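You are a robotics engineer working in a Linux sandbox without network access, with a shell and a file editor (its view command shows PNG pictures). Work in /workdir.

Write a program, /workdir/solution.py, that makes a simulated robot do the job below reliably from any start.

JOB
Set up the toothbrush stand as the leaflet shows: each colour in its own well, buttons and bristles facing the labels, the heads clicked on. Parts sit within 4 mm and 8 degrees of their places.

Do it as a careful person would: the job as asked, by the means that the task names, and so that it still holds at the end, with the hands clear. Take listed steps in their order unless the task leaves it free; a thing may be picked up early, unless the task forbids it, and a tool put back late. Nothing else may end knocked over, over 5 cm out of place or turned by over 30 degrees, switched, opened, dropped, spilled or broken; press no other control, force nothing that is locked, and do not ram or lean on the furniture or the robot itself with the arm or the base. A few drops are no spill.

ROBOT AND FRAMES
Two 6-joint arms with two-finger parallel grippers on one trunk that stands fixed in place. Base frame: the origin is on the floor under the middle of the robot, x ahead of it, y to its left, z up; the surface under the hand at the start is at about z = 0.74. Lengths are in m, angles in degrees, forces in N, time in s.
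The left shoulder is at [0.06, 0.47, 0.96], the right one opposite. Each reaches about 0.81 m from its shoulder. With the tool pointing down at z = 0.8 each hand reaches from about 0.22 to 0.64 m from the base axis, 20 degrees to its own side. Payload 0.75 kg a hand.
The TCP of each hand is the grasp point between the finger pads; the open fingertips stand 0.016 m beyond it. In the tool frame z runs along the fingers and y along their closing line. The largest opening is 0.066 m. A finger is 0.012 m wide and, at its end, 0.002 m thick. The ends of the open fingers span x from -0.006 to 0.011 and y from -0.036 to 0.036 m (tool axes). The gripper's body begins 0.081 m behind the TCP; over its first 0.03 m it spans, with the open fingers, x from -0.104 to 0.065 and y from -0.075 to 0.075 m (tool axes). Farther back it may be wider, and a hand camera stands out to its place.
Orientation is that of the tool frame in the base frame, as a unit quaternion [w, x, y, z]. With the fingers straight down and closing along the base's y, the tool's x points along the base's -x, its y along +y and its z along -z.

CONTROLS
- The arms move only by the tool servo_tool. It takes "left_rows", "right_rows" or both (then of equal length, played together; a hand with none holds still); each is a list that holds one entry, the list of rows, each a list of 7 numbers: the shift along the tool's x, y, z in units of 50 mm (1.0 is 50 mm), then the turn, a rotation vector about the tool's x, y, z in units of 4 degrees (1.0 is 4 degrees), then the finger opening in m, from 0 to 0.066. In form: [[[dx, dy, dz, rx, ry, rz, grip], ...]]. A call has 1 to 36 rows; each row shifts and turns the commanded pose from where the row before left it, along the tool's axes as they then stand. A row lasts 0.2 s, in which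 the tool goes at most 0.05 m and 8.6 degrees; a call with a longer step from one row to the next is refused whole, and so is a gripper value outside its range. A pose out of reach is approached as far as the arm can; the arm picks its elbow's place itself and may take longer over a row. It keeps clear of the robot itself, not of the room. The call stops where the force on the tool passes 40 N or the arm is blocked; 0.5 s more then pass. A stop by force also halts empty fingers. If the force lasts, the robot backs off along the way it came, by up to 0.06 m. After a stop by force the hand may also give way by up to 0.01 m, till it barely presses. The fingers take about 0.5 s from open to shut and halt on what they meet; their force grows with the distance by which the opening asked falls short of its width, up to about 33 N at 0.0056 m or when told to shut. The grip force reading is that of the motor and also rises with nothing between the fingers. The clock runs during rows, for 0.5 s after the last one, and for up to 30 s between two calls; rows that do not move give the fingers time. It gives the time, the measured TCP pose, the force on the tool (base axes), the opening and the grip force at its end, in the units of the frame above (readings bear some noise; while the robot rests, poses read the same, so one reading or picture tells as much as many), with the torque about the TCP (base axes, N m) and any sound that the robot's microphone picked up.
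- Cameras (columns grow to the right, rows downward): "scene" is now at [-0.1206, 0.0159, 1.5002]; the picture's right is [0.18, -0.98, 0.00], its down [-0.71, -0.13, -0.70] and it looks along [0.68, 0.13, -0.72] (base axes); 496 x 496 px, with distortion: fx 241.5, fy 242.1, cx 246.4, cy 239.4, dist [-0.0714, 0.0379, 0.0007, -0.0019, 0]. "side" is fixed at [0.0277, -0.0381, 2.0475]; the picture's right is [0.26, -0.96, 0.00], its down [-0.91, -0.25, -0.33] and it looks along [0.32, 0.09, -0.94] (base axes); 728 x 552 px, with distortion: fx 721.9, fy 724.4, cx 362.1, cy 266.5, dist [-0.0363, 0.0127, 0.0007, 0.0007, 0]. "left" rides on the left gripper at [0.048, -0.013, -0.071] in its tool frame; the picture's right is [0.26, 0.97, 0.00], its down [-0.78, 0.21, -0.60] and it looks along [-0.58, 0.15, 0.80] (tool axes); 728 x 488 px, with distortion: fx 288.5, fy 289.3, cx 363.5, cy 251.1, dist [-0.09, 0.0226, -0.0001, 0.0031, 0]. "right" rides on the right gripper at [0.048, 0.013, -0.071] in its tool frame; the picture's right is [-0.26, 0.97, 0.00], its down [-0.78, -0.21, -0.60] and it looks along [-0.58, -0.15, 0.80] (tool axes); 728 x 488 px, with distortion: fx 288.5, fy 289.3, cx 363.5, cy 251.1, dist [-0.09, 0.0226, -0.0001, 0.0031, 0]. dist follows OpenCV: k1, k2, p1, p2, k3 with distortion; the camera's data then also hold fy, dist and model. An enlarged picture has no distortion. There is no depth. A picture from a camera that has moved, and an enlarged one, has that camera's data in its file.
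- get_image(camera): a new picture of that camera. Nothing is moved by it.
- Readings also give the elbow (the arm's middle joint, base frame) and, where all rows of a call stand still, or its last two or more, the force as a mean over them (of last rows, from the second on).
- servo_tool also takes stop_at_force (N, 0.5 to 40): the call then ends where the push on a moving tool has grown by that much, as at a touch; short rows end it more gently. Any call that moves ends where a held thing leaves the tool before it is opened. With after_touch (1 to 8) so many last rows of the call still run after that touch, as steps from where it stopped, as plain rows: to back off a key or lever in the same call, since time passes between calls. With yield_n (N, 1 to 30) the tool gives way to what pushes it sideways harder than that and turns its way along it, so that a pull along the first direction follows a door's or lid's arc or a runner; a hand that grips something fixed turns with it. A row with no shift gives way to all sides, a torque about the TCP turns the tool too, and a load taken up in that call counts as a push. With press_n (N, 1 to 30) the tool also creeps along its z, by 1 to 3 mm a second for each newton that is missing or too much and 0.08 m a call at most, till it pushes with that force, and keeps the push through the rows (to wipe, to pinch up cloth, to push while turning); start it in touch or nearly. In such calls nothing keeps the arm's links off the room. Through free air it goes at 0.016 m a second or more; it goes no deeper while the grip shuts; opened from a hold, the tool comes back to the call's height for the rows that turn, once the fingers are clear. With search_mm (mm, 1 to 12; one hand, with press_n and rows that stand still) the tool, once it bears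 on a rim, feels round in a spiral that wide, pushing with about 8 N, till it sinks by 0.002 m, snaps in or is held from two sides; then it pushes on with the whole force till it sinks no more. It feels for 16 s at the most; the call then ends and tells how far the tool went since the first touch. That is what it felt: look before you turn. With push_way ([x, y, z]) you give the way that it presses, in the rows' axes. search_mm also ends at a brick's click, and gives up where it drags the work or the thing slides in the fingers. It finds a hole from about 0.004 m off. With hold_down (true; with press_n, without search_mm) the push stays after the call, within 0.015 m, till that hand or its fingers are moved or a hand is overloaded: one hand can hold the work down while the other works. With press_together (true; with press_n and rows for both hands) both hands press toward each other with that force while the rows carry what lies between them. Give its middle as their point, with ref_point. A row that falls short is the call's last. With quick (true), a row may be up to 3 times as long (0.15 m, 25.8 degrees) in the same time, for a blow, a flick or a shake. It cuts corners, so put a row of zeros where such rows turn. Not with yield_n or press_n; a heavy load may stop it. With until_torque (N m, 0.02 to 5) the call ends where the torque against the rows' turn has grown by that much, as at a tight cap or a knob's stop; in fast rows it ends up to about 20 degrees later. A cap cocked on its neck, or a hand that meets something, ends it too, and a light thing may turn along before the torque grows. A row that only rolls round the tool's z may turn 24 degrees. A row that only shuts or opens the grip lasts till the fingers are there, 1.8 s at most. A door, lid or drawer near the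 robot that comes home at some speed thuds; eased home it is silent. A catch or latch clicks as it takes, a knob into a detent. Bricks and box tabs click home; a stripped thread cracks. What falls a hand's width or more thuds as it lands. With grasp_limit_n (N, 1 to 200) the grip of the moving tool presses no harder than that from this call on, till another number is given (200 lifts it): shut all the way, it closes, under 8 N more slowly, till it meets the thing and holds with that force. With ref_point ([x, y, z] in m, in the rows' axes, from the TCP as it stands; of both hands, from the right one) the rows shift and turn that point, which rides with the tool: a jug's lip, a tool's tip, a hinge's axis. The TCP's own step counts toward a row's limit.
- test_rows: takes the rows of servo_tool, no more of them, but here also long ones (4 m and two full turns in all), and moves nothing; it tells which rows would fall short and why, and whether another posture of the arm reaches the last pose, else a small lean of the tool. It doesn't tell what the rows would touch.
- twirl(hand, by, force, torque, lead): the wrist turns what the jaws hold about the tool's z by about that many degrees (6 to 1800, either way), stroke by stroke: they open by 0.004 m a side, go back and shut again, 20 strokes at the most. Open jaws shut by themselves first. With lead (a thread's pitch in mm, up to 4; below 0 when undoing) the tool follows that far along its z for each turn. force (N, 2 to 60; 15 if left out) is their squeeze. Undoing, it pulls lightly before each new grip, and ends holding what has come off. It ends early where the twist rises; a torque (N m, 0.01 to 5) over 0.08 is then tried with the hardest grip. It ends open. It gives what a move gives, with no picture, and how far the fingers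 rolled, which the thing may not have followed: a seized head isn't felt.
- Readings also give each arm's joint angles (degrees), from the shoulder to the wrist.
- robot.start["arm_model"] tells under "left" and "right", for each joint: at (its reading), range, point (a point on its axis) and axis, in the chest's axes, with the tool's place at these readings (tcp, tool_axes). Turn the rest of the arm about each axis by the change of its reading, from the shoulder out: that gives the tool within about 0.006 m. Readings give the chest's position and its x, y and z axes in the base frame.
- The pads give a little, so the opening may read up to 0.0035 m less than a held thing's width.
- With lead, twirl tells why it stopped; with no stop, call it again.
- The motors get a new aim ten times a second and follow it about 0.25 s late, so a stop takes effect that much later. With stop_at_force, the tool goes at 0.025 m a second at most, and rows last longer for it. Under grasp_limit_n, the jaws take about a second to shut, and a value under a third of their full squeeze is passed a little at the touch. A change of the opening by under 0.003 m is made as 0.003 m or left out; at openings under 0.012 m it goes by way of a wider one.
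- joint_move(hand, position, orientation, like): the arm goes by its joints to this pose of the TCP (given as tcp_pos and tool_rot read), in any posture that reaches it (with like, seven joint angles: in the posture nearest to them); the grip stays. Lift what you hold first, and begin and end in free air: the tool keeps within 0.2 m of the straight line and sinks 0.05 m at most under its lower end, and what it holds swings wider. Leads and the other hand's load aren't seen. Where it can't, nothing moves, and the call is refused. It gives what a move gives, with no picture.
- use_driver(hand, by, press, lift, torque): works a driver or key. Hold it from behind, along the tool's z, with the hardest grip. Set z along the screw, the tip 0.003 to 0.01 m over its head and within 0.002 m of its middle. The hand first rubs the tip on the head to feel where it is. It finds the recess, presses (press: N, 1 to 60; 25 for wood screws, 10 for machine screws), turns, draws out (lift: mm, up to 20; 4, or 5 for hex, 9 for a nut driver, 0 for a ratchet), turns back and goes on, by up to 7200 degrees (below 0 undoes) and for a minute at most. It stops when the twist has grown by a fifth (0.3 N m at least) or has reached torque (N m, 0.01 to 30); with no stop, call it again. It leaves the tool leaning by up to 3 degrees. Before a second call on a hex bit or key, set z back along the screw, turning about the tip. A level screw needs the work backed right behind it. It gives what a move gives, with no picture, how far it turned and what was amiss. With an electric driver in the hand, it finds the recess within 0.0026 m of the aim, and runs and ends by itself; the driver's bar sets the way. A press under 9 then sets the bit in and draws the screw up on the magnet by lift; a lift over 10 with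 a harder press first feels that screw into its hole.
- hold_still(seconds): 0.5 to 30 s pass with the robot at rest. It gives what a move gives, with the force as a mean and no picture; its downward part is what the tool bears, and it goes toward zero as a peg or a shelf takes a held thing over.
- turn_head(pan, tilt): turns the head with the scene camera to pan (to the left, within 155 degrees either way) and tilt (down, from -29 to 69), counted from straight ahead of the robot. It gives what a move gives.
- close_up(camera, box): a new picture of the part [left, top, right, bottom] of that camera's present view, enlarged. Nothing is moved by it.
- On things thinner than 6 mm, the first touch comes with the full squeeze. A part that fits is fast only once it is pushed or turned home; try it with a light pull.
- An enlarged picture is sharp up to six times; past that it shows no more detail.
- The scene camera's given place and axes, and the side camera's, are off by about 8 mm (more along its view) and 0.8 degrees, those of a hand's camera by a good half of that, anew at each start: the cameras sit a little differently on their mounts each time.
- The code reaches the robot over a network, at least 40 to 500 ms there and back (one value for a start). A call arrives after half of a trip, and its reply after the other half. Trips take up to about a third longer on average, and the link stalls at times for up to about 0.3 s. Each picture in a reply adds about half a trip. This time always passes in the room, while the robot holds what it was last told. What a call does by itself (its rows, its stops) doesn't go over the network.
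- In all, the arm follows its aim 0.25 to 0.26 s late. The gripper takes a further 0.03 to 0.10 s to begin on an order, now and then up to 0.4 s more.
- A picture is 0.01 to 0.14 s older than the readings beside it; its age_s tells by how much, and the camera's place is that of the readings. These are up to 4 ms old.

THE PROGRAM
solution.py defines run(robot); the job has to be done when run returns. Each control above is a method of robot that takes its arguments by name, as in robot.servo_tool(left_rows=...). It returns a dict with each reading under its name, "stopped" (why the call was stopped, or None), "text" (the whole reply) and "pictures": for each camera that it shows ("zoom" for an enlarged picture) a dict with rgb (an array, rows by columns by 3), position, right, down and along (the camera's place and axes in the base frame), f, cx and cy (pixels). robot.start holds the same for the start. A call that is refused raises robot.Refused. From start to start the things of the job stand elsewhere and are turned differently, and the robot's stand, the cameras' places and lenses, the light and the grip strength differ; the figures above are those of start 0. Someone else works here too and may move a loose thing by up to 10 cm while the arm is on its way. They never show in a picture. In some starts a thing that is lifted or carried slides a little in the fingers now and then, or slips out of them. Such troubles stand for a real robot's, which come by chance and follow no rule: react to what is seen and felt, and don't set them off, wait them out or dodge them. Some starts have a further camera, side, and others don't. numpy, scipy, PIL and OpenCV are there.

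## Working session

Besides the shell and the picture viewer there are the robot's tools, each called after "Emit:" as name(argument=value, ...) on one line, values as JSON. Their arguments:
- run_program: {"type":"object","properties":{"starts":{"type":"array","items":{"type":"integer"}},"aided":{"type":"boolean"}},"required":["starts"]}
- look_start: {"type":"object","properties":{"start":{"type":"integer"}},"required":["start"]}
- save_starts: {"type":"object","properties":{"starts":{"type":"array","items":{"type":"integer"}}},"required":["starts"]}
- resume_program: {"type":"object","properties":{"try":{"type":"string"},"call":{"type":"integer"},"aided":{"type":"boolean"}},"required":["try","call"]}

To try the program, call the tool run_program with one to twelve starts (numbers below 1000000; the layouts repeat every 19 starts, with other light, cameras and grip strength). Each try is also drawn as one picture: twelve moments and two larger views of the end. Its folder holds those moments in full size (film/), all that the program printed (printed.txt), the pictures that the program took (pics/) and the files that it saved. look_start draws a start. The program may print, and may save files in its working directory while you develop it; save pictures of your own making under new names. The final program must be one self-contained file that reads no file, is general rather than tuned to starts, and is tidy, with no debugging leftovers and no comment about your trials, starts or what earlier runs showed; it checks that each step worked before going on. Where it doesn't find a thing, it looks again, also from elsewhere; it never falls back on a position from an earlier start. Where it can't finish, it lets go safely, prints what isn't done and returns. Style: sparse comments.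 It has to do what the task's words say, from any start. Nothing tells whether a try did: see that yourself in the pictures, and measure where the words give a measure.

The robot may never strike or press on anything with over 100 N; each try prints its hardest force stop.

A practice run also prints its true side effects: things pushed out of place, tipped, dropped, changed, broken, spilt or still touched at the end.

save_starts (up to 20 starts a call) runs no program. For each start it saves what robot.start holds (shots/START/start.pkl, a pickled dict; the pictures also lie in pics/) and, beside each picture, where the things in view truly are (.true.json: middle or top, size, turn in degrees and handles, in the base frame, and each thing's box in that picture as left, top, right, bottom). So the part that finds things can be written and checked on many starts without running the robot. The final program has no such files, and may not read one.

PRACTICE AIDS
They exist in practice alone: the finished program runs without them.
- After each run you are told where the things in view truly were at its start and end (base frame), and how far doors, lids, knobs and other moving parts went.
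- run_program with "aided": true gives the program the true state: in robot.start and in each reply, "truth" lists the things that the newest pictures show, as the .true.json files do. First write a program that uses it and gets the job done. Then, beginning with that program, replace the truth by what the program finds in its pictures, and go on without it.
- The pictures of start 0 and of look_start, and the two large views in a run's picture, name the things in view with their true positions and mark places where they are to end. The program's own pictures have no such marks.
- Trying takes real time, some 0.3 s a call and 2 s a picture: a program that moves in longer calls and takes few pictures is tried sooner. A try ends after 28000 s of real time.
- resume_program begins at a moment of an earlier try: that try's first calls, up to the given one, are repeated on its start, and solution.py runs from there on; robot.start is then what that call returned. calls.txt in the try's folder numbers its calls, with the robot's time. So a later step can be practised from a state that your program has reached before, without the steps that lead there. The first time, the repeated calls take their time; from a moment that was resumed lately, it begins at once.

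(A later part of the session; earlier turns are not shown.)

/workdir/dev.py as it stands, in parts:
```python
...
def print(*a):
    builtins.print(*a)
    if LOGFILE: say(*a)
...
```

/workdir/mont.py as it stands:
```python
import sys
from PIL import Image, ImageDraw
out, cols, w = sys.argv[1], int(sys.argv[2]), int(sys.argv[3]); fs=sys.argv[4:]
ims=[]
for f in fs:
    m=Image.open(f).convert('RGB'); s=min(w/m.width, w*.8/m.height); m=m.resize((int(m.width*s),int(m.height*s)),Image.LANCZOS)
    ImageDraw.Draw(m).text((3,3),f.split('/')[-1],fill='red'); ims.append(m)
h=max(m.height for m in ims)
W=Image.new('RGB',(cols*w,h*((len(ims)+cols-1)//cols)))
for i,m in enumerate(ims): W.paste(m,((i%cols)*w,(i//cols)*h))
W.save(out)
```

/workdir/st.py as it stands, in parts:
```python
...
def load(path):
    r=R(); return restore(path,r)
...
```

Emit:
run_program(starts=[69,70,71,72,73,74,75,76,77,78,79,80], aided=true)

```text
start 69: the program ran to its end; ended at 1499 s after 899 calls; force stops 0; side effects: none; picture: runs/029_start69/film.png
truly, at the start (base frame, m): toothbrush stand middle [0.43, 0.112, 0.753], turned 165.0 degrees; pink brush handle middle [0.407, 0.302, 0.831], turned -58.0 degrees; pink ring middle [0.22, 0.261, 0.744], turned 77.0 degrees; brush hood middle [0.518, -0.109, 0.785], turned -18.0 degrees; blue brush handle middle [0.545, 0.329, 0.831], turned -110.0 degrees; blue ring middle [0.293, -0.017, 0.744], turned -122.0 degrees; brush hood middle [0.374, -0.129, 0.785], turned 0.0 degrees; green brush handle middle [0.408, 0.228, 0.831], turned -81.0 degrees; green ring middle [0.257, 0.208, 0.744], turned 13.0 degrees; brush hood middle [0.52, -0.246, 0.785], turned -93.0 degrees; sand timer middle [0.243, -0.025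, 0.781], turned -68.0 degrees; brush head middle [0.443, -0.037, 0.786], turned -99.0 degrees; brush head middle [0.436, -0.082, 0.786], turned -99.0 degrees; brush head middle [0.429, -0.126, 0.786], turned -99.0 degrees; peg block middle [0.437, -0.082, 0.75], turned -99.0 degrees; toothbrush stand leaflet middle [0.693, 0.066, 0.873], turned -87.0 degrees
truly, at the end (base frame, m): toothbrush stand middle [0.43, 0.112, 0.753], turned 165.0 degrees; pink brush handle middle [0.504, 0.088, 0.837], turned 162.0 degrees; pink ring middle [0.504, 0.087, 0.9], turned -148.0 degrees; brush hood middle [0.405, 0.114, 0.941], turned 69.0 degrees; blue brush handle middle [0.454, 0.101, 0.837], turned 161.0 degrees; blue ring middle [0.454, 0.101, 0.9], turned -93.0 degrees; brush hood middle [0.503, 0.087, 0.941], turned 62.0 degrees; green brush handle middle [0.404, 0.115, 0.837], turned 167.0 degrees; green ring middle [0.404, 0.114, 0.9], turned 136.0 degrees; brush hood middle [0.454, 0.101, 0.941], turned -158.0 degrees; sand timer middle [0.354, 0.128, 0.791], turned -168.0 degrees; brush head middle [0.504, 0.089, 0.941], turned 166.0 degrees; brush head middle [0.454, 0.102, 0.941], turned 165.0 degrees; brush head middle [0.404, 0.116, 0.941], turned 166.0 degrees
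Done.
real 1745 cpu 143 calls 899 pics 165 sim 1499

start 70: the program ran to its end; ended at 1671 s after 917 calls; force stops 0; side effects: none; picture: runs/029_start70/film.png
truly, at the start (base frame, m): toothbrush stand middle [0.532, 0.112, 0.753], turned -70.0 degrees; pink brush handle middle [0.567, 0.366, 0.831], turned -50.0 degrees; pink ring middle [0.429, 0.281, 0.744], turned -106.0 degrees; brush hood middle [0.453, -0.229, 0.785], turned -3.0 degrees; blue brush handle middle [0.568, 0.482, 0.831], turned -75.0 degrees; blue ring middle [0.362, 0.304, 0.744], turned 4.0 degrees; brush hood middle [0.267, 0.238, 0.785], turned 35.0 degrees; green brush handle middle [0.424, 0.331, 0.831], turned -113.0 degrees; green ring middle [0.353, 0.48, 0.744], turned 77.0 degrees; brush hood middle [0.424, -0.05, 0.785], turned -128.0 degrees; sand timer middle [0.351, 0.084, 0.781], turned 138.0 degrees; brush head middle [0.311, -0.021, 0.786], turned -116.0 degrees; brush head middle [0.291, -0.062, 0.786], turned -116.0 degrees; brush head middle [0.271, -0.102, 0.786], turned -116.0 degrees; peg block middle [0.292, -0.062, 0.75], turned -116.0 degrees
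truly, at the end (base frame, m): toothbrush stand middle [0.532, 0.112, 0.753], turned -70.0 degrees; pink brush handle middle [0.509, 0.187, 0.837], turned -70.0 degrees; pink ring middle [0.509, 0.187, 0.9], turned 30.0 degrees; brush hood middle [0.509, 0.187, 0.941], turned -106.0 degrees; blue brush handle middle [0.527, 0.138, 0.837], turned -69.0 degrees; blue ring middle [0.527, 0.139, 0.9], turned 132.0 degrees; brush hood middle [0.528, 0.139, 0.941], turned 160.0 degrees; green brush handle middle [0.544, 0.089, 0.837], turned -69.0 degrees; green ring middle [0.544, 0.089, 0.9], turned 163.0 degrees; brush hood middle [0.544, 0.088, 0.941], turned -122.0 degrees; sand timer middle [0.562, 0.041, 0.791], turned -67.0 degrees; brush head middle [0.543, 0.089, 0.941], turned -68.0 degrees; brush head middle [0.526, 0.138, 0.941], turned -71.0 degrees; brush head middle [0.508, 0.186, 0.941], turned -69.0 degrees
Done.
real 1843 cpu 137 calls 917 pics 164 sim 1670

start 71: the program ran to its end; ended at 1732 s after 991 calls; force stops 3, the hardest at 40 N; side effects: none; picture: runs/029_start71/film.png
truly, at the start (base frame, m): toothbrush stand middle [0.413, 0.12, 0.753], turned 169.0 degrees; pink brush handle middle [0.409, 0.317, 0.831], turned -106.0 degrees; pink ring middle [0.594, 0.47, 0.744], turned -153.0 degrees; brush hood middle [0.548, 0.288, 0.785], turned -91.0 degrees; blue brush handle middle [0.357, 0.386, 0.831], turned -89.0 degrees; blue ring middle [0.481, -0.042, 0.744], turned -145.0 degrees; brush hood middle [0.469, 0.23, 0.785], turned -134.0 degrees; green brush handle middle [0.474, 0.293, 0.831], turned -108.0 degrees; green ring middle [0.44, 0.466, 0.744], turned -54.0 degrees; brush hood middle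 [0.455, 0.013, 0.785], turned 67.0 degrees; sand timer middle [0.555, -0.144, 0.781], turned 121.0 degrees; brush head middle [0.34, -0.075, 0.786], turned -52.0 degrees; brush head middle [0.367, -0.11, 0.786], turned -52.0 degrees; brush head middle [0.395, -0.146, 0.786], turned -52.0 degrees; peg block middle [0.368, -0.11, 0.75], turned -52.0 degrees; toothbrush stand leaflet middle [0.745, 0.112, 0.873], turned -96.0 degrees
truly, at the end (base frame, m): toothbrush stand middle [0.413, 0.12, 0.753], turned 169.0 degrees; pink brush handle middle [0.63, 0.021, 0.754], turned -6.0 degrees; pink ring middle [0.623, -0.042, 0.753], turned -6.0 degrees; brush hood middle [0.462, 0.195, 0.754], turned 102.0 degrees; blue brush handle middle [0.438, 0.112, 0.837], turned 169.0 degrees; blue ring middle [0.438, 0.112, 0.9], turned 168.0 degrees; brush hood middle [0.438, 0.112, 0.941], turned 3.0 degrees; green brush handle middle [0.387, 0.121, 0.837], turned 166.0 degrees; green ring middle [0.387, 0.122, 0.9], turned 135.0 degrees; brush hood middle [0.386, 0.122, 0.941], turned 11.0 degrees; sand timer middle [0.336, 0.131, 0.791], turned 149.0 degrees; brush head middle [0.619, -0.082, 0.753], turned -6.0 degrees; brush head middle [0.438, 0.113, 0.942], turned 169.0 degrees; brush head middle [0.387, 0.122, 0.941], turned 171.0 degrees
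  LOSE hood call 33 pic 12
Setback: the pink ring is not where it was
  LOSE pink ring call 292 pic 63
  STOP 822 stopped in row 2 (left hand): the held thing left the tool; the commanded pose is now the measured one
  STOP 842 stopped (left hand): the force on the tool passed its limit at 40 N (the readings are from after the stop); the commanded pose is now the measured one
  STOP 843 stopped (left hand): the force on the tool passed its limit at 40 N (the readings are from after the stop); the commanded pose is now the measured one
  STOP 844 stopped in row 2 (left hand): the force on the tool passed its limit at 40 N (the readings are from after the stop); the commanded pose is now the mea
Done.
real 1969 cpu 152 calls 991 pics 181 sim 1732

start 72: the program ran to its end; ended at 1445 s after 899 calls; force stops 0; side effects: none; picture: runs/029_start72/film.png
truly, at the start (base frame, m): toothbrush stand middle [0.413, 0.211, 0.753], turned -74.0 degrees; pink brush handle middle [0.642, 0.279, 0.831], turned -65.0 degrees; pink ring middle [0.53, 0.269, 0.744], turned 177.0 degrees; brush hood middle [0.473, 0.048, 0.785], turned 7.0 degrees; blue brush handle middle [0.666, 0.338, 0.831], turned -108.0 degrees; blue ring middle [0.42, 0.06, 0.744], turned -59.0 degrees; brush hood middle [0.488, -0.139, 0.785], turned 40.0 degrees; green brush handle middle [0.574, 0.115, 0.831], turned -69.0 degrees; green ring middle [0.302, 0.295, 0.744], turned 39.0 degrees; brush hood middle [0.441, -0.215, 0.785], turned 145.0 degrees; sand timer middle [0.574, -0.166, 0.781], turned -145.0 degrees; brush head middle [0.292, -0.042, 0.786], turned -50.0 degrees; brush head middle [0.321, -0.076, 0.786], turned -50.0 degrees; brush head middle [0.349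, -0.111, 0.786], turned -50.0 degrees; peg block middle [0.321, -0.076, 0.75], turned -50.0 degrees
truly, at the end (base frame, m): toothbrush stand middle [0.413, 0.211, 0.753], turned -74.0 degrees; pink brush handle middle [0.396, 0.287, 0.837], turned -73.0 degrees; pink ring middle [0.396, 0.287, 0.9], turned 174.0 degrees; brush hood middle [0.425, 0.188, 0.941], turned 0.0 degrees; blue brush handle middle [0.41, 0.237, 0.837], turned -74.0 degrees; blue ring middle [0.41, 0.237, 0.9], turned 91.0 degrees; brush hood middle [0.396, 0.288, 0.941], turned -15.0 degrees; green brush handle middle [0.424, 0.187, 0.837], turned -72.0 degrees; green ring middle [0.425, 0.188, 0.9], turned 158.0 degrees; brush hood middle [0.41, 0.237, 0.941], turned 12.0 degrees; sand timer middle [0.439, 0.138, 0.791], turned 166.0 degrees; brush head middle [0.423, 0.187, 0.941], turned -72.0 degrees; brush head middle [0.409, 0.237, 0.941], turned -73.0 degrees; brush head middle [0.395, 0.287, 0.941], turned -73.0 degrees
Done.
real 1682 cpu 127 calls 899 pics 164 sim 1445

start 73: the program ran to its end; ended at 2234 s after 1126 calls; force stops 0; side effects: none; picture: runs/029_start73/film.png
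truly, at the start (base frame, m): toothbrush stand middle [0.489, -0.099, 0.753], turned 122.0 degrees; pink brush handle middle [0.553, 0.227, 0.831], turned -105.0 degrees; pink ring middle [0.421, 0.373, 0.744], turned 133.0 degrees; brush hood middle [0.465, 0.14, 0.785], turned -87.0 degrees; blue brush handle middle [0.511, 0.341, 0.831], turned -133.0 degrees; blue ring middle [0.363, 0.336, 0.744], turned 97.0 degrees; brush hood middle [0.527, 0.13, 0.785], turned 87.0 degrees; green brush handle middle [0.382, 0.19, 0.831], turned -48.0 degrees; green ring middle [0.347, 0.49, 0.744], turned 172.0 degrees; brush hood middle [0.33, -0.18, 0.785], turned 18.0 degrees; sand timer middle [0.451, 0.199, 0.781], turned -47.0 degrees; brush head middle [0.262, -0.016, 0.786], turned -82.0 degrees; brush head middle [0.269, -0.06, 0.786], turned -82.0 degrees; brush head middle [0.275, -0.105, 0.786], turned -82.0 degrees; peg block middle [0.27, -0.06, 0.75], turned -82.0 degrees; toothbrush stand leaflet middle [0.707, 0.084, 0.873], turned -91.0 degrees
truly, at the end (base frame, m): toothbrush stand middle [0.489, -0.099, 0.753], turned 122.0 degrees; pink brush handle middle [0.527, -0.167, 0.837], turned 119.0 degrees; pink ring middle [0.528, -0.167, 0.9], turned -145.0 degrees; brush hood middle [0.528, -0.168, 0.941], turned -55.0 degrees; blue brush handle middle [0.5, -0.123, 0.837], turned 122.0 degrees; blue ring middle [0.5, -0.123, 0.9], turned -146.0 degrees; brush hood middle [0.472, -0.079, 0.941], turned 143.0 degrees; green brush handle middle [0.472, -0.079, 0.837], turned 119.0 degrees; green ring middle [0.471, -0.079, 0.9], turned 1.0 degrees; brush hood middle [0.5, -0.122, 0.941], turned -128.0 degrees; sand timer middle [0.444, -0.035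, 0.791], turned -12.0 degrees; brush head middle [0.528, -0.166, 0.941], turned 123.0 degrees; brush head middle [0.5, -0.123, 0.941], turned 122.0 degrees; brush head middle [0.472, -0.078, 0.941], turned 124.0 degrees
  LOSE hood call 27 pic 10
Done.
real 2299 cpu 137 calls 1125 pics 196 sim 2234

start 74: the program ran to its end; ended at 1422 s after 853 calls; force stops 0; side effects: none; picture: runs/029_start74/film.png
truly, at the start (base frame, m): toothbrush stand middle [0.468, 0.236, 0.753], turned 21.0 degrees; pink brush handle middle [0.537, 0.461, 0.831], turned -41.0 degrees; pink ring middle [0.414, 0.479, 0.744], turned -15.0 degrees; brush hood middle [0.561, -0.02, 0.785], turned -12.0 degrees; blue brush handle middle [0.469, 0.497, 0.831], turned -121.0 degrees; blue ring middle [0.344, 0.511, 0.744], turned 51.0 degrees; brush hood middle [0.323, 0.008, 0.785], turned -3.0 degrees; green brush handle middle [0.398, 0.422, 0.831], turned -95.0 degrees; green ring middle [0.306, 0.124, 0.744], turned -56.0 degrees; brush hood middle [0.272, -0.051, 0.785], turned -44.0 degrees; sand timer middle [0.401, -0.071, 0.781], turned 16.0 degrees; brush head middle [0.458, 0.074, 0.786], turned -85.0 degrees; brush head middle [0.462, 0.029, 0.786], turned -85.0 degrees; brush head middle [0.466, -0.016, 0.786], turned -85.0 degrees; peg block middle [0.463, 0.029, 0.75], turned -85.0 degrees
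truly, at the end (base frame, m): toothbrush stand middle [0.468, 0.236, 0.753], turned 21.0 degrees; pink brush handle middle [0.393, 0.213, 0.837], turned 22.0 degrees; pink ring middle [0.393, 0.213, 0.9], turned 77.0 degrees; brush hood middle [0.492, 0.249, 0.941], turned -86.0 degrees; blue brush handle middle [0.442, 0.231, 0.837], turned 24.0 degrees; blue ring middle [0.442, 0.231, 0.9], turned 1.0 degrees; brush hood middle [0.393, 0.212, 0.941], turned 19.0 degrees; green brush handle middle [0.49, 0.249, 0.837], turned 23.0 degrees; green ring middle [0.491, 0.249, 0.9], turned -41.0 degrees; brush hood middle [0.443, 0.232, 0.941], turned 45.0 degrees; sand timer middle [0.54, 0.267, 0.791], turned 61.0 degrees; brush head middle [0.491, 0.249, 0.941], turned 22.0 degrees; brush head middle [0.442, 0.23, 0.941], turned 21.0 degrees; brush head middle [0.393, 0.212, 0.941], turned 22.0 degrees
  LOSE blue handle call 51 pic 18
Done.
real 1693 cpu 130 calls 853 pics 159 sim 1422

start 75: the program ran to its end; ended at 1534 s after 828 calls; force stops 0; side effects: none; picture: runs/029_start75/film.png
truly, at the start (base frame, m): toothbrush stand middle [0.379, 0.086, 0.753], turned -88.0 degrees; pink brush handle middle [0.36, 0.315, 0.831], turned -61.0 degrees; pink ring middle [0.502, 0.473, 0.744], turned -80.0 degrees; brush hood middle [0.58, 0.157, 0.785], turned 51.0 degrees; blue brush handle middle [0.483, 0.34, 0.831], turned -128.0 degrees; blue ring middle [0.477, 0.283, 0.744], turned -124.0 degrees; brush hood middle [0.28, 0.056, 0.785], turned -51.0 degrees; green brush handle middle [0.493, 0.192, 0.831], turned -101.0 degrees; green ring middle [0.55, 0.281, 0.744], turned 125.0 degrees; brush hood middle [0.509,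 0.111, 0.785], turned 128.0 degrees; sand timer middle [0.541, -0.181, 0.781], turned -78.0 degrees; brush head middle [0.42, -0.09, 0.786], turned -126.0 degrees; brush head middle [0.394, -0.126, 0.786], turned -126.0 degrees; brush head middle [0.368, -0.163, 0.786], turned -126.0 degrees; peg block middle [0.395, -0.127, 0.75], turned -126.0 degrees
truly, at the end (base frame, m): toothbrush stand middle [0.379, 0.086, 0.753], turned -88.0 degrees; pink brush handle middle [0.379, 0.164, 0.837], turned -88.0 degrees; pink ring middle [0.379, 0.164, 0.9], turned 9.0 degrees; brush hood middle [0.382, 0.113, 0.941], turned 18.0 degrees; blue brush handle middle [0.381, 0.112, 0.837], turned -88.0 degrees; blue ring middle [0.382, 0.112, 0.9], turned -14.0 degrees; brush hood middle [0.38, 0.165, 0.941], turned -173.0 degrees; green brush handle middle [0.384, 0.06, 0.837], turned -84.0 degrees; green ring middle [0.384, 0.059, 0.9], turned 94.0 degrees; brush hood middle [0.384, 0.06, 0.941], turned 119.0 degrees; sand timer middle [0.386, 0.007, 0.791], turned -55.0 degrees; brush head middle [0.382, 0.06, 0.941], turned -87.0 degrees; brush head middle [0.38, 0.112, 0.941], turned -87.0 degrees; brush head middle [0.378, 0.164, 0.941], turned -88.0 degrees
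Done.
real 1738 cpu 130 calls 828 pics 154 sim 1534

start 76: the program ran to its end; ended at 1433 s after 893 calls; force stops 0; side effects: none; picture: runs/029_start76/film.png
truly, at the start (base frame, m): toothbrush stand middle [0.361, 0.069, 0.753], turned -67.0 degrees; pink brush handle middle [0.576, 0.253, 0.831], turned -60.0 degrees; pink ring middle [0.482, 0.138, 0.744], turned -134.0 degrees; brush hood middle [0.602, -0.142, 0.785], turned -1.0 degrees; blue brush handle middle [0.356, 0.442, 0.831], turned -138.0 degrees; blue ring middle [0.511, 0.052, 0.744], turned 4.0 degrees; brush hood middle [0.443, -0.1, 0.785], turned -41.0 degrees; green brush handle middle [0.364, 0.325, 0.831], turned -55.0 degrees; green ring middle [0.508, 0.189, 0.744], turned -84.0 degrees; brush hood middle [0.513, -0.231, 0.785], turned -9.0 degrees; sand timer middle [0.486, -0.01, 0.781], turned 127.0 degrees; brush head middle [0.308, -0.129, 0.786], turned -68.0 degrees; brush head middle [0.325, -0.171, 0.786], turned -68.0 degrees; brush head middle [0.341, -0.213, 0.786], turned -68.0 degrees; peg block middle [0.326, -0.171, 0.75], turned -68.0 degrees; toothbrush stand leaflet middle [0.743, 0.161, 0.873], turned -93.0 degrees
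truly, at the end (base frame, m): toothbrush stand middle [0.361, 0.069, 0.753], turned -67.0 degrees; pink brush handle middle [0.334, 0.142, 0.837], turned -66.0 degrees; pink ring middle [0.334, 0.142, 0.9], turned -136.0 degrees; brush hood middle [0.377, 0.048, 0.941], turned 27.0 degrees; blue brush handle middle [0.355, 0.095, 0.837], turned -66.0 degrees; blue ring middle [0.354, 0.095, 0.9], turned -9.0 degrees; brush hood middle [0.354, 0.094, 0.941], turned -53.0 degrees; green brush handle middle [0.376, 0.047, 0.837], turned -66.0 degrees; green ring middle [0.376, 0.047, 0.9], turned -101.0 degrees; brush hood middle [0.334, 0.142, 0.941], turned 71.0 degrees; sand timer middle [0.396, -0.001, 0.791], turned 133.0 degrees; brush head middle [0.333, 0.142, 0.941], turned -65.0 degrees; brush head middle [0.375, 0.046, 0.941], turned -67.0 degrees; brush head middle [0.354, 0.094, 0.941], turned -68.0 degrees
Done.
real 1681 cpu 131 calls 893 pics 160 sim 1433

start 77: the program ran to its end; ended at 1477 s after 920 calls; force stops 0; side effects: none; picture: runs/029_start77/film.png
truly, at the start (base frame, m): toothbrush stand middle [0.424, 0.095, 0.753], turned -94.0 degrees; pink brush handle middle [0.475, 0.34, 0.831], turned -94.0 degrees; pink ring middle [0.426, 0.371, 0.744], turned -40.0 degrees; brush hood middle [0.574, -0.213, 0.785], turned -47.0 degrees; blue brush handle middle [0.531, 0.306, 0.831], turned -98.0 degrees; blue ring middle [0.513, 0.174, 0.744], turned 17.0 degrees; brush hood middle [0.255, -0.1, 0.785], turned 2.0 degrees; green brush handle middle [0.62, 0.202, 0.831], turned -84.0 degrees; green ring middle [0.395, 0.475, 0.744], turned 94.0 degrees; brush hood middle [0.543, -0.033, 0.785], turned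 -81.0 degrees; sand timer middle [0.342, 0.136, 0.781], turned -153.0 degrees; brush head middle [0.363, -0.088, 0.786], turned -76.0 degrees; brush head middle [0.374, -0.132, 0.786], turned -76.0 degrees; brush head middle [0.385, -0.176, 0.786], turned -76.0 degrees; peg block middle [0.375, -0.132, 0.75], turned -76.0 degrees
truly, at the end (base frame, m): toothbrush stand middle [0.424, 0.095, 0.753], turned -94.0 degrees; pink brush handle middle [0.433, 0.173, 0.837], turned -93.0 degrees; pink ring middle [0.433, 0.172, 0.9], turned 69.0 degrees; brush hood middle [0.431, 0.12, 0.941], turned -65.0 degrees; blue brush handle middle [0.43, 0.121, 0.837], turned -92.0 degrees; blue ring middle [0.43, 0.12, 0.9], turned 68.0 degrees; brush hood middle [0.427, 0.068, 0.941], turned 12.0 degrees; green brush handle middle [0.426, 0.069, 0.837], turned -95.0 degrees; green ring middle [0.426, 0.069, 0.9], turned 155.0 degrees; brush hood middle [0.433, 0.173, 0.941], turned -174.0 degrees; sand timer middle [0.423, 0.017, 0.791], turned -163.0 degrees; brush head middle [0.429, 0.121, 0.941], turned -94.0 degrees; brush head middle [0.432, 0.173, 0.941], turned -94.0 degrees; brush head middle [0.425, 0.069, 0.941], turned -95.0 degrees
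Done.
real 1749 cpu 139 calls 920 pics 166 sim 1477

start 78: the program ran to its end; ended at 1896 s after 1089 calls; force stops 0; side effects: none; picture: runs/029_start78/film.png
truly, at the start (base frame, m): toothbrush stand middle [0.5, 0.169, 0.753], turned 112.0 degrees; pink brush handle middle [0.635, 0.349, 0.831], turned -82.0 degrees; pink ring middle [0.588, 0.364, 0.744], turned -148.0 degrees; brush hood middle [0.301, 0.164, 0.785], turned 172.0 degrees; blue brush handle middle [0.479, 0.342, 0.831], turned -73.0 degrees; blue ring middle [0.357, 0.115, 0.744], turned 2.0 degrees; brush hood middle [0.301, 0.087, 0.785], turned -68.0 degrees; green brush handle middle [0.637, 0.234, 0.831], turned -74.0 degrees; green ring middle [0.267, 0.291, 0.744], turned 121.0 degrees; brush hood middle [0.583, -0.2, 0.785], turned 164.0 degrees; sand timer middle [0.497, -0.232, 0.781], turned 128.0 degrees; brush head middle [0.502, -0.008, 0.786], turned -93.0 degrees; brush head middle [0.5, -0.053, 0.786], turned -93.0 degrees; brush head middle [0.497, -0.098, 0.786], turned -93.0 degrees; peg block middle [0.501, -0.053, 0.75], turned -93.0 degrees
truly, at the end (base frame, m): toothbrush stand middle [0.5, 0.169, 0.753], turned 112.0 degrees; pink brush handle middle [0.525, 0.095, 0.837], turned 110.0 degrees; pink ring middle [0.525, 0.095, 0.9], turned 178.0 degrees; brush hood middle [0.506, 0.143, 0.941], turned 35.0 degrees; blue brush handle middle [0.506, 0.143, 0.837], turned 113.0 degrees; blue ring middle [0.506, 0.143, 0.9], turned 152.0 degrees; brush hood middle [0.524, 0.094, 0.941], turned 158.0 degrees; green brush handle middle [0.487, 0.191, 0.837], turned 111.0 degrees; green ring middle [0.487, 0.192, 0.9], turned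 12.0 degrees; brush hood middle [0.487, 0.192, 0.941], turned 91.0 degrees; sand timer middle [0.467, 0.24, 0.791], turned -47.0 degrees; brush head middle [0.488, 0.192, 0.941], turned 113.0 degrees; brush head middle [0.507, 0.143, 0.941], turned 111.0 degrees; brush head middle [0.526, 0.095, 0.941], turned 112.0 degrees
Done.
real 2082 cpu 148 calls 1089 pics 196 sim 1896

start 79: the program ran to its end; ended at 1415 s after 871 calls; force stops 0; side effects: none; picture: runs/029_start79/film.png
truly, at the start (base frame, m): toothbrush stand middle [0.436, 0.224, 0.753], turned -175.0 degrees; pink brush handle middle [0.394, 0.401, 0.831], turned -88.0 degrees; pink ring middle [0.3, 0.311, 0.744], turned 177.0 degrees; brush hood middle [0.5, -0.184, 0.785], turned 96.0 degrees; blue brush handle middle [0.539, 0.36, 0.831], turned -114.0 degrees; blue ring middle [0.238, 0.245, 0.744], turned -93.0 degrees; brush hood middle [0.348, 0.083, 0.785], turned -5.0 degrees; green brush handle middle [0.484, 0.333, 0.831], turned -61.0 degrees; green ring middle [0.391, 0.495, 0.744], turned -79.0 degrees; brush hood middle [0.518, 0.133, 0.785], turned -69.0 degrees; sand timer middle [0.258, 0.072, 0.781], turned -114.0 degrees; brush head middle [0.301, -0.049, 0.786], turned -88.0 degrees; brush head middle [0.303, -0.094, 0.786], turned -88.0 degrees; brush head middle [0.305, -0.139, 0.786], turned -88.0 degrees; peg block middle [0.304, -0.094, 0.75], turned -88.0 degrees
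truly, at the end (base frame, m): toothbrush stand middle [0.436, 0.224, 0.753], turned -175.0 degrees; pink brush handle middle [0.514, 0.226, 0.837], turned -175.0 degrees; pink ring middle [0.514, 0.226, 0.9], turned 61.0 degrees; brush hood middle [0.409, 0.217, 0.941], turned 118.0 degrees; blue brush handle middle [0.462, 0.222, 0.837], turned -174.0 degrees; blue ring middle [0.462, 0.221, 0.9], turned 71.0 degrees; brush hood middle [0.515, 0.226, 0.941], turned -95.0 degrees; green brush handle middle [0.41, 0.218, 0.837], turned -175.0 degrees; green ring middle [0.41, 0.217, 0.9], turned 114.0 degrees; brush hood middle [0.462, 0.221, 0.941], turned -141.0 degrees; sand timer middle [0.358, 0.214, 0.791], turned -91.0 degrees; brush head middle [0.514, 0.227, 0.941], turned -175.0 degrees; brush head middle [0.462, 0.223, 0.941], turned -172.0 degrees; brush head middle [0.41, 0.219, 0.941], turned -175.0 degrees
Done.
real 1687 cpu 137 calls 871 pics 161 sim 1415

start 80: the program ran to its end; ended at 1530 s after 933 calls; force stops 0; side effects: none; picture: runs/029_start80/film.png
truly, at the start (base frame, m): toothbrush stand middle [0.514, 0.073, 0.753], turned -112.0 degrees; pink brush handle middle [0.346, 0.278, 0.831], turned -113.0 degrees; pink ring middle [0.316, 0.38, 0.744], turned 56.0 degrees; brush hood middle [0.235, -0.117, 0.785], turned -40.0 degrees; blue brush handle middle [0.429, 0.429, 0.831], turned -124.0 degrees; blue ring middle [0.401, 0.084, 0.744], turned -164.0 degrees; brush hood middle [0.588, -0.102, 0.785], turned 81.0 degrees; green brush handle middle [0.395, 0.211, 0.831], turned -99.0 degrees; green ring middle [0.378, 0.387, 0.744], turned -124.0 degrees; brush hood middle [0.499, -0.306,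 0.785], turned -92.0 degrees; sand timer middle [0.344, 0.043, 0.781], turned -47.0 degrees; brush head middle [0.366, -0.099, 0.786], turned -65.0 degrees; brush head middle [0.385, -0.14, 0.786], turned -65.0 degrees; brush head middle [0.404, -0.181, 0.786], turned -65.0 degrees; peg block middle [0.386, -0.14, 0.75], turned -65.0 degrees; toothbrush stand leaflet middle [0.771, 0.036, 0.873], turned -91.0 degrees
truly, at the end (base frame, m): toothbrush stand middle [0.514, 0.073, 0.753], turned -112.0 degrees; pink brush handle middle [0.547, 0.144, 0.837], turned -111.0 degrees; pink ring middle [0.547, 0.144, 0.9], turned 161.0 degrees; brush hood middle [0.527, 0.096, 0.941], turned 39.0 degrees; blue brush handle middle [0.527, 0.095, 0.837], turned -110.0 degrees; blue ring middle [0.527, 0.095, 0.9], turned -140.0 degrees; brush hood middle [0.547, 0.145, 0.941], turned -125.0 degrees; green brush handle middle [0.508, 0.047, 0.837], turned -112.0 degrees; green ring middle [0.507, 0.047, 0.9], turned 105.0 degrees; brush hood middle [0.508, 0.046, 0.941], turned 46.0 degrees; sand timer middle [0.488, -0.001, 0.791], turned -59.0 degrees; brush head middle [0.526, 0.096, 0.941], turned -111.0 degrees; brush head middle [0.546, 0.144, 0.941], turned -111.0 degrees; brush head middle [0.507, 0.047, 0.942], turned -112.0 degrees
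Setback: the pink ring is not where it was
  LOSE pink ring call 331 pic 67
Done.
real 1804 cpu 137 calls 933 pics 172 sim 1530
```

```bash
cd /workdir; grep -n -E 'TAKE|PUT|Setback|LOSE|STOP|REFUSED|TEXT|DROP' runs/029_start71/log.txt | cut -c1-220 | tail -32
```

```text
189:  LOSE pink ring call 292 pic 63
191:TAKE pink ring left tilt 15 cost 0.0 call 298 t 585 
221:  PUT pink ring [-0.6  0.3  0.  -0.1 -0.1 -0.3]   true[-2.3  1.6  0.5  0. ] 
222:TAKE blue ring right tilt 45 cost 1.5 call 358 t 676 
267:  PUT blue ring [-0.1  0.1 -0.  -0.  -0.  -0.1]   true[-1.9  2.1  0.2  0. ] 
268:TAKE green ring left tilt 15 cost 0.0 call 449 t 803 
298:  PUT green ring [-0.4 -0.2  0.2  0.1 -0.2  0.2]   true[-1.7  1.8  0.6  0. ] 
299:TAKE head left tilt 35 cost 5.7 call 516 t 907 RELAY
317:  PUT head [ 0.4 -0.7 -0.  -0.   0.   1.1] askew -83.1  true[-3.2  3.2 -0.   3.1] 
318:TAKE head left tilt 30 cost 0.3 call 560 t 1002 
344:  TEXT 603 ['heard: snap']
352:  PUT head [ 0.6 -0.3  0.2 -0.3  0.3 -0.5] askew -0.3  true[-1.7  2.2  0.7 -1. ] click
353:TAKE head right tilt 40 cost 0.9 call 615 t 1101 
375:  TEXT 659 ['heard: snap']
383:  PUT head [ 0.  -0.3  0.2  0.8 -0.3  0.3] askew -0.0  true[-2.5  1.2  0.5 -1.8] click
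384:TAKE head left tilt 35 cost 6.0 call 671 t 1198 RELAY
402:  PUT head [ 0.6  0.1  0.   0.   0.  -0.7] askew 110.1  true[-0.8  1.3  0.   0.3] 
403:TAKE head right tilt 45 cost 0.8 call 715 t 1281 
427:  TEXT 758 ['heard: snap']
435:  PUT head [-0.1  0.6  0.3 -0.  -0.4 -0.9] askew -0.6  true[-1.9  1.7 -0.4 -0.4] click
436:TAKE hood left tilt 25 cost 0.1 call 770 t 1378 
468:  STOP 822 stopped in row 2 (left hand): the held thing left the tool; the commanded pose is now the measured one
469:  TEXT 822 ['heard: thud']
483:  STOP 842 stopped (left hand): the force on the tool passed its limit at 40 N (the readings are from after the stop); the commanded pose is now the measured one
484:  STOP 843 stopped (left hand): the force on the tool passed its limit at 40 N (the readings are from after the stop); the commanded pose is now the measured one
486:  STOP 844 stopped in row 2 (left hand): the force on the tool passed its limit at 40 N (the readings are from after the stop); the commanded pose is now the mea
491:  TEXT 852 ['heard: thud']
496:  PUT hood [ 0.1  0.1 -0.2  0.  -0.3  0.1]   true[ 37.7  90.6 155.8  -0. ] 
497:TAKE hood left tilt 30 cost 0.1 call 862 t 1521 
534:  PUT hood [ 0.1  0.2  0.2  0.1 -0.3 -0.4]   true[-2.   0.8  0.7  0. ] 
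535:TAKE hood left tilt 30 cost 0.2 call 929 t 1632 
572:  PUT hood [-0.6 -0.6 -0.1  0.  -0.1  2.1]   true[-2.2  1.3  0.1 -0. ] 
```

View /workdir/runs/029_start71/film.png

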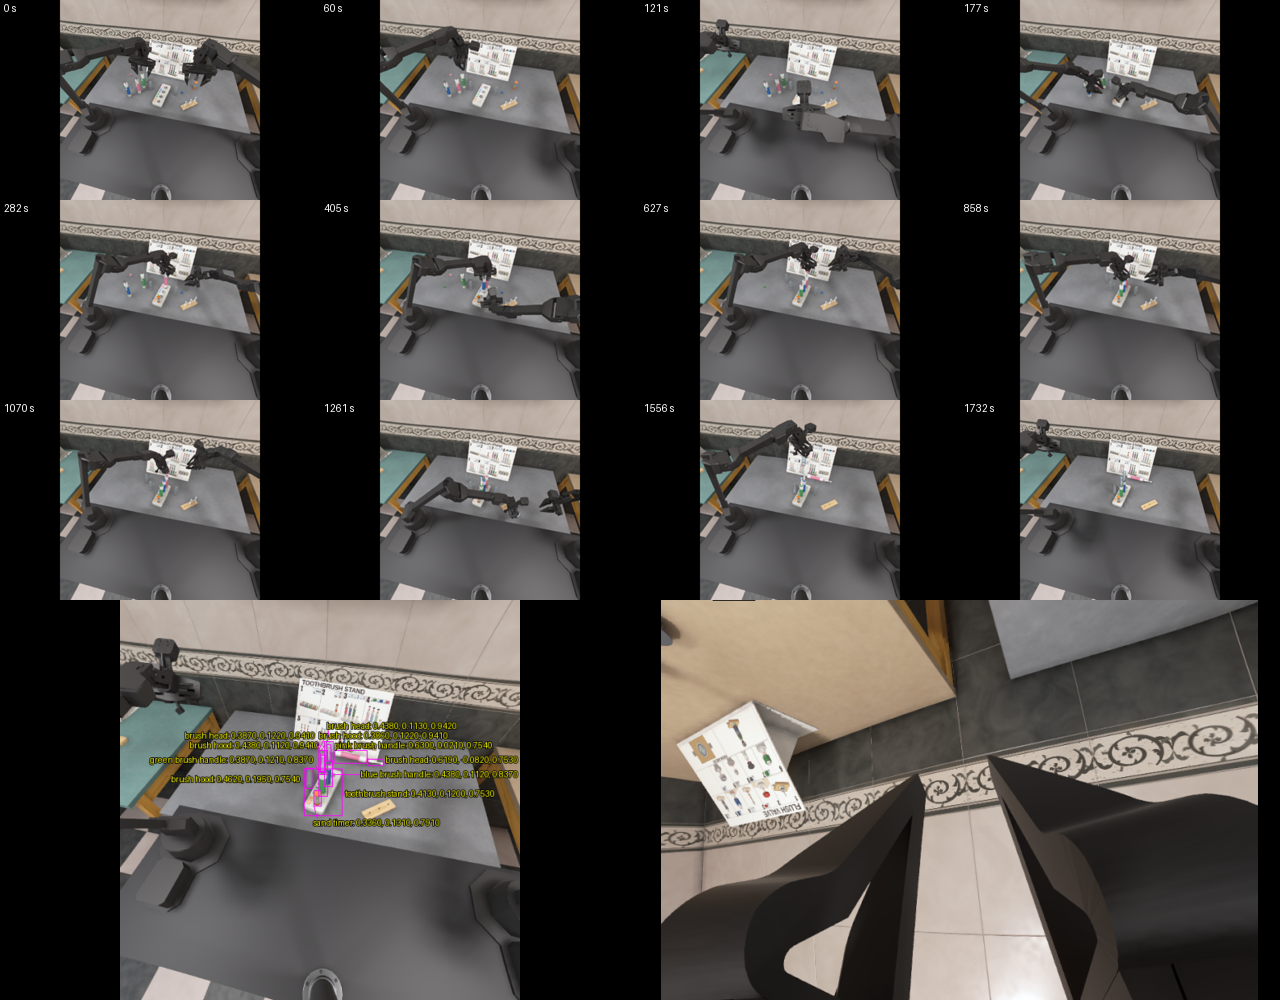

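```bash
cd /workdir; sed -n 436,497p runs/029_start71/log.txt | cut -c1-200; sed -n 818,856p runs/029_start71/calls.txt | cut -c1-200; python3 - <<'EOF'
import pickle,numpy as np
np.set_printoptions(precision=1,suppress=True,linewidth=200)
T=pickle.load(open('/workdir/runs/029_start71/trace.pkl','rb'))
for t in T:
    if 776<=t['n']<=856: print(t['n'],t['side'][0],t['control'][:5],t['by'][1:4],t['force'],t['width'],t['part'])
EOF
```

```text
TAKE hood left tilt 25 cost 0.1 call 770 t 1378 
    m 147 left hood: q0.88 s3 n94 LOOSE1 d0.1 true[-2.2  1.5 -0.   0. ]
    m 148 left hood: q0.86 s3 n92 LOOSE1 d0.2 true[-2.4  1.6 -0.   0. ]
    width 0.0277
    m 149 left hood: q0.74 s7 n89 d12.4 true[ 9.7 -2.9 -2.2  0. ]
    m 150 left pink handle: q0.82 s1 n96 LOOSE1 d0.1 true[-1.2  2.   0.4  1.7]
    m 150 left head: q0.84 s6 n91 d0.2 true[-1.4  2.2  0.6 -1. ]
    m 150 left pink ring: q0.78 s1 n36 d0.0 true[-1.3  2.2  0.5  0. ]
    m 150 left hood: q0.66 s7 n85 LOOSE1 d3.5 true[ 6.   0.3 15.7  0. ]
    m 151 right pink handle: q0.89 s2 n28 d0.1 true[-1.3  2.   0.5  1.6]
    m 151 right head: q0.92 s5 n96 d0.1 true[-1.4  2.3  0.6 -0.9]
    m 151 right pink ring: q0.95 s5 n38 d0.1 true[-1.3  2.3  0.5  0. ]
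    m 151 right hood: q0.65 s1 n68 LOOSE1 d0.4 true[ 6.   0.3 15.4  0. ]
    m 150 left hood: q0.64 s2 n87 d0.1 true[ 6.1  0.3 15.4  0. ]
       line [-1.2 -0.  94.4 -0.2  0.   0.2]
       creep [ 0.4  0.3 94.7 -0.1 -1.2  0. ]
       settle [-0.3 -0.9 81.4 -0.1  0.5 -0. ]
       creep [-1.6 -0.4 75.8 -0.1  0.5  0.2]
       line [-0.9  1.3 57.3  0.3  0.5  0.1]
       line [-0.1  1.  42.3  0.2  0.   0.1]
       line [-1.4  0.9 29.   0.1 -0.2 -0. ]
       line [-2.7  0.2 15.1  0.1  0.7 -0. ]
       line [-4.   0.3 18.9  0.2  1.3 -0.2]
    m 152 left pink handle: UNSURE q0.51 s7 n102 d0.0 true[-6.3  5.1  0.4  2.5]
    m 152 left pink ring: NO q0.21 s1 n33 d0.0 true[-10.3   7.3   0.5   0. ]
    m 152 left hood: q0.76 s4 n82 LOOSE1 d6.5 true[ 8.4 -4.4 25.9  0. ]
    m 153 right pink handle: q0.86 s14 n44 LOOSE3 d1.1 true[-5.3  5.   0.3  2.6]
    m 153 right pink ring: q0.95 s9 n38 LOOSE3 d2.3 true[-2.9  5.8  0.   0. ]
    m 153 right hood: UNSURE q0.56 s5 n61 d0.0 true[ 8.4 -4.3 25.9  0. ]
    m 152 left hood: q0.75 s1 n79 d0.0 true[ 8.4 -4.3 25.9  0. ]
       line [-1.6 -3.6 25.4 -0.3 -0.9 -0.2]
       creep [-0.7 -1.7 25.4 -0.3 -1.1 -0.1]
  STOP 822 stopped in row 2 (left hand): the held thing left the tool; the commanded pose is now the measured one
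  TEXT 822 ['heard: thud']
       settle [ 0.7  0.3 14.1 -0.  -0.6 -0. ]
       creep [ 1.5 -1.3 -0.2 -0.3  0.2  0.1]
       line [ 1.7  0.1  0.1  0.2 -0.1  0. ]
    m 154 left hood: q0.62 s11 n50 LOOSE1 d12.8 true[ 36.4  90.5 144.2  -0. ]
       line [-5.5 -0.3 15.5  1.   7.8  0.1]
    m 155 left pink handle: UNSURE q0.52 s5 n100 d0.0 true[ -2.4   4.2 -27.7  10.3]
    m 155 left pink ring: NO q0.08 s2 n26 d0.0 true[ -0.9   4.8 -27.    0. ]
    m 155 left hood: q0.72 s8 n60 d9.9 true[ 37.5  86.4 143.4  -0. ]
    m 156 right pink handle: q0.67 s32 n49 d1.4 true[ -3.8   4.5 -27.5  10.4]
    m 156 right pink ring: NO q0.00 s0 n37 d0.0 true[ -1.8   6.  -26.8   0. ]
    m 156 right hood: q0.65 s12 n75 LOOSE1 d2.3 true[ 38.3  87.2 145.3  -0. ]
    m 155 left hood: q0.78 s2 n50 d0.1 true[ 38.4  87.2 145.3  -0. ]
       line [-1.9  0.7 11.   0.4  1.2  0.3]
  STOP 842 stopped (left hand): the force on the tool passed its limit at 40 N (the readings are from after the stop); the commanded pose is now the measured one
  STOP 843 stopped (left hand): the force on the tool passed its limit at 40 N (the readings are from after the stop); the commanded pose is now the measured one
       creep [-0.5 -0.3  5.7  0.2  0.7 -0.1]
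  STOP 844 stopped in row 2 (left hand): the force on the tool passed its limit at 40 N (the readings are from after the stop); the commanded pose is now the mea
       settle [-0.1  0.4 13.  -0.1 -0.7  0. ]
       creep [ 0.6  1.   8.1 -0.  -0.4  0. ]
       line [ 0.7  0.9  0.9 -0.1 -0.1  0.1]
    m 157 left hood: q0.70 s17 n64 d0.3 true[ 38.3  89.7 157.1  -0. ]
  TEXT 852 ['heard: thud']
    m 158 left pink handle: NO q0.10 s2 n92 d0.0 true[-143.2   82.3    7.2  175.3]
    m 158 left hood: UNSURE q0.54 s4 n90 d0.0 true[ 37.4  89.7 156.1  -0. ]
    m 159 right pink handle: UNSURE q0.19 s2 n21 d0.0 true[-143.2   82.3    7.2  175.3]
    m 159 right hood: q0.61 s3 n94 d1.1 true[ 37.7  90.6 155.8  -0. ]
  PUT hood [ 0.1  0.1 -0.2  0.  -0.3  0.1]   true[ 37.7  90.6 155.8  -0. ] 
TAKE hood left tilt 30 cost 0.1 call 862 t 1521 
818 1458.7 s servo_tool
819 1459.7 s joint_move
820 1460.7 s joint_move
821 1461.6 s joint_move
822 1464.1 s servo_tool
823 1466.3 s hold_still
824 1467.5 s servo_tool
825 1468.7 s servo_tool
826 1469.8 s servo_tool
827 1470.9 s servo_tool
828 1471.9 s joint_move
829 1472.8 s joint_move
830 1473.7 s joint_move
831 1474.7 s joint_move
832 1476.0 s servo_tool
833 1477.3 s hold_still
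834 1477.5 s close_up
835 1480.0 s servo_tool
836 1481.2 s hold_still
837 1481.4 s close_up
838 1482.7 s hold_still
839 1483.0 s close_up
840 1487.2 s servo_tool
841 1488.2 s joint_move
842 1490.1 s joint_move
843 1491.4 s joint_move
844 1492.6 s servo_tool
845 1493.6 s joint_move
846 1494.5 s joint_move
847 1495.4 s joint_move
848 1496.4 s joint_move
849 1497.9 s servo_tool
850 1499.1 s hold_still
851 1499.3 s close_up
852 1501.1 s servo_tool
853 1503.8 s servo_tool
854 1505.0 s hold_still
855 1505.3 s close_up
856 1507.2 s hold_still
776 l joint ['arrive', 'travel', 'take'] [-1.6, 0.6, 5.9] 0.042 None
779 l servo ['follow', 'line', 'f'] [-14.5, 5.6, 0.3] 0.042 None
780 l servo ['follow', 'line', 'f'] [-13.4, 4.2, 5.1] 0.042 None
781 l servo ['settle', 'f', 'take'] [-15.6, 6.2, 4.1] 0.042 None
782 l servo ['grip', 'take', 'dev_take'] [-13.4, 5.6, 2.5] 0.0277 None
783 l servo ['follow', 'line', 'f'] [-1.5, 1.0, -10.5] 0.0277 hood
784 l servo ['follow', '<genexpr>', 'travel'] [-2.8, 2.6, 3.0] 0.0277 hood
785 l joint ['arrive', 'travel', 'insert'] [-3.5, 3.9, 1.2] 0.0277 hood
788 l servo ['follow', '<genexpr>', 'travel'] [-9.6, 7.2, -4.5] 0.0277 hood
789 l joint ['arrive', 'travel', 'insert'] [-5.0, 3.4, -0.1] 0.0277 hood
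790 r servo ['follow', '<genexpr>', 'travel'] [3.1, 1.2, 7.3] 0.028 None
791 r joint ['arrive', 'travel', 'peer'] [5.2, 1.2, 5.5] 0.028 None
796 l servo ['follow', 'line', 'f'] [-2.2, 1.8, 4.5] 0.0277 hood
797 l joint ['creep', 'f', 'insert'] [15.8, -12.1, 5.0] 0.0277 hood
798 l joint ['creep', 'f', 'insert'] [25.2, -20.4, 15.2] 0.0277 hood
799 l joint ['creep', 'f', 'insert'] [23.8, -18.5, 16.1] 0.0277 hood
800 l servo ['settle', 'f', 'insert'] [-9.6, 8.4, 4.3] 0.0274 hood
801 l servo ['settle', 'f', 'insert'] [8.6, -7.7, 17.6] 0.0277 hood
802 l servo ['settle', 'f', 'insert'] [-9.6, 8.0, -1.9] 0.0274 hood
803 l servo ['settle', 'f', 'insert'] [19.2, -15.5, 5.4] 0.0274 hood
804 l servo ['settle', 'f', 'insert'] [28.3, -23.1, 11.1] 0.0274 hood
805 l joint ['creep', 'f', 'insert'] [27.4, -22.9, 12.1] 0.0274 hood
806 l joint ['creep', 'f', 'insert'] [27.6, -23.7, 11.4] 0.0274 hood
807 l joint ['creep', 'f', 'insert'] [27.4, -22.0, 10.8] 0.0274 hood
808 l joint ['creep', 'f', 'insert'] [27.4, -23.0, 11.0] 0.0274 hood
809 l servo ['follow', 'line', 'f'] [25.8, -21.3, 8.5] 0.0274 hood
810 l servo ['follow', 'line', 'f'] [23.8, -18.4, 7.5] 0.0274 hood
811 l servo ['follow', 'line', 'f'] [20.7, -16.3, 7.6] 0.0274 hood
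812 l servo ['follow', 'line', 'f'] [-7.4, 4.9, 2.9] 0.0277 hood
813 l servo ['follow', 'line', 'f'] [-23.2, 18.0, -7.5] 0.0274 hood
818 l servo ['follow', 'line', 'f'] [-23.1, 16.5, 0.5] 0.0274 hood
819 l joint ['creep', 'f', 'insert'] [21.3, -18.8, 9.5] 0.0274 hood
820 l joint ['creep', 'f', 'insert'] [20.1, -16.3, 11.2] 0.0274 hood
821 l joint ['creep', 'f', 'insert'] [17.0, -14.6, 12.1] 0.0274 hood
823 l servo ['settle', 'f', 'insert'] [-9.4, 7.5, -5.5] 0.0134 hood
824 l servo ['settle', 'f', 'insert'] [10.5, -7.0, -4.5] 0.0134 hood
825 l servo ['settle', 'f', 'insert'] [8.2, -6.7, -4.1] 0.0134 hood
826 l servo ['settle', 'f', 'insert'] [7.9, -6.2, 3.6] 0.0134 hood
827 l servo ['settle', 'f', 'insert'] [0.4, 0.0, 0.7] 0.0134 hood
828 l joint ['creep', 'f', 'insert'] [5.1, -3.5, 6.5] 0.0134 hood
829 l joint ['creep', 'f', 'insert'] [11.3, -8.5, 11.5] 0.0134 hood
830 l joint ['creep', 'f', 'insert'] [17.4, -12.2, 13.2] 0.0137 hood
831 l joint ['creep', 'f', 'insert'] [11.1, -8.3, 11.2] 0.0137 hood
832 l servo ['follow', 'line', 'f'] [24.4, -18.1, 7.2] 0.0134 hood
835 l servo ['follow', 'line', 'f'] [-25.7, 20.3, -9.8] 0.0134 hood
840 l servo ['follow', 'line', 'f'] [-25.9, 21.0, -12.1] 0.0134 hood
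841 l joint ['creep', 'f', 'insert'] [31.3, -24.3, 6.8] 0.0134 hood
842 l joint ['creep', 'f', 'insert'] [-17.5, 13.3, -7.9] 0.0134 hood
843 l joint ['creep', 'f', 'insert'] [-25.6, 20.7, -13.0] 0.0134 hood
844 l servo ['settle', 'f', 'insert'] [-18.0, 14.2, -7.3] 0.0134 hood
845 l joint ['creep', 'f', 'insert'] [-7.3, 5.0, -7.5] 0.0134 hood
846 l joint ['creep', 'f', 'insert'] [19.0, -15.8, 6.5] 0.0134 hood
847 l joint ['creep', 'f', 'insert'] [20.2, -17.1, 7.8] 0.0134 hood
848 l joint ['creep', 'f', 'insert'] [22.2, -16.8, 7.3] 0.0134 hood
849 l servo ['follow', 'line', 'f'] [25.2, -20.3, 7.0] 0.0134 hood
852 l servo ['grip', 'let_go', 'put'] [18.1, -14.1, 6.3] 0.0423 None
853 l servo ['follow', 'line', 'f'] [4.4, -4.5, -3.4] 0.0423 None
```

```bash
cd /workdir; R=runs/029_start71; python3 mont.py pics/m.png 3 640 $R/o148.jpg $R/o149.jpg $R/o150.jpg $R/o151.jpg $R/o152.jpg $R/o153.jpg $R/o154.jpg $R/o155.jpg $R/o156.jpg
```

```text
(no output)
```

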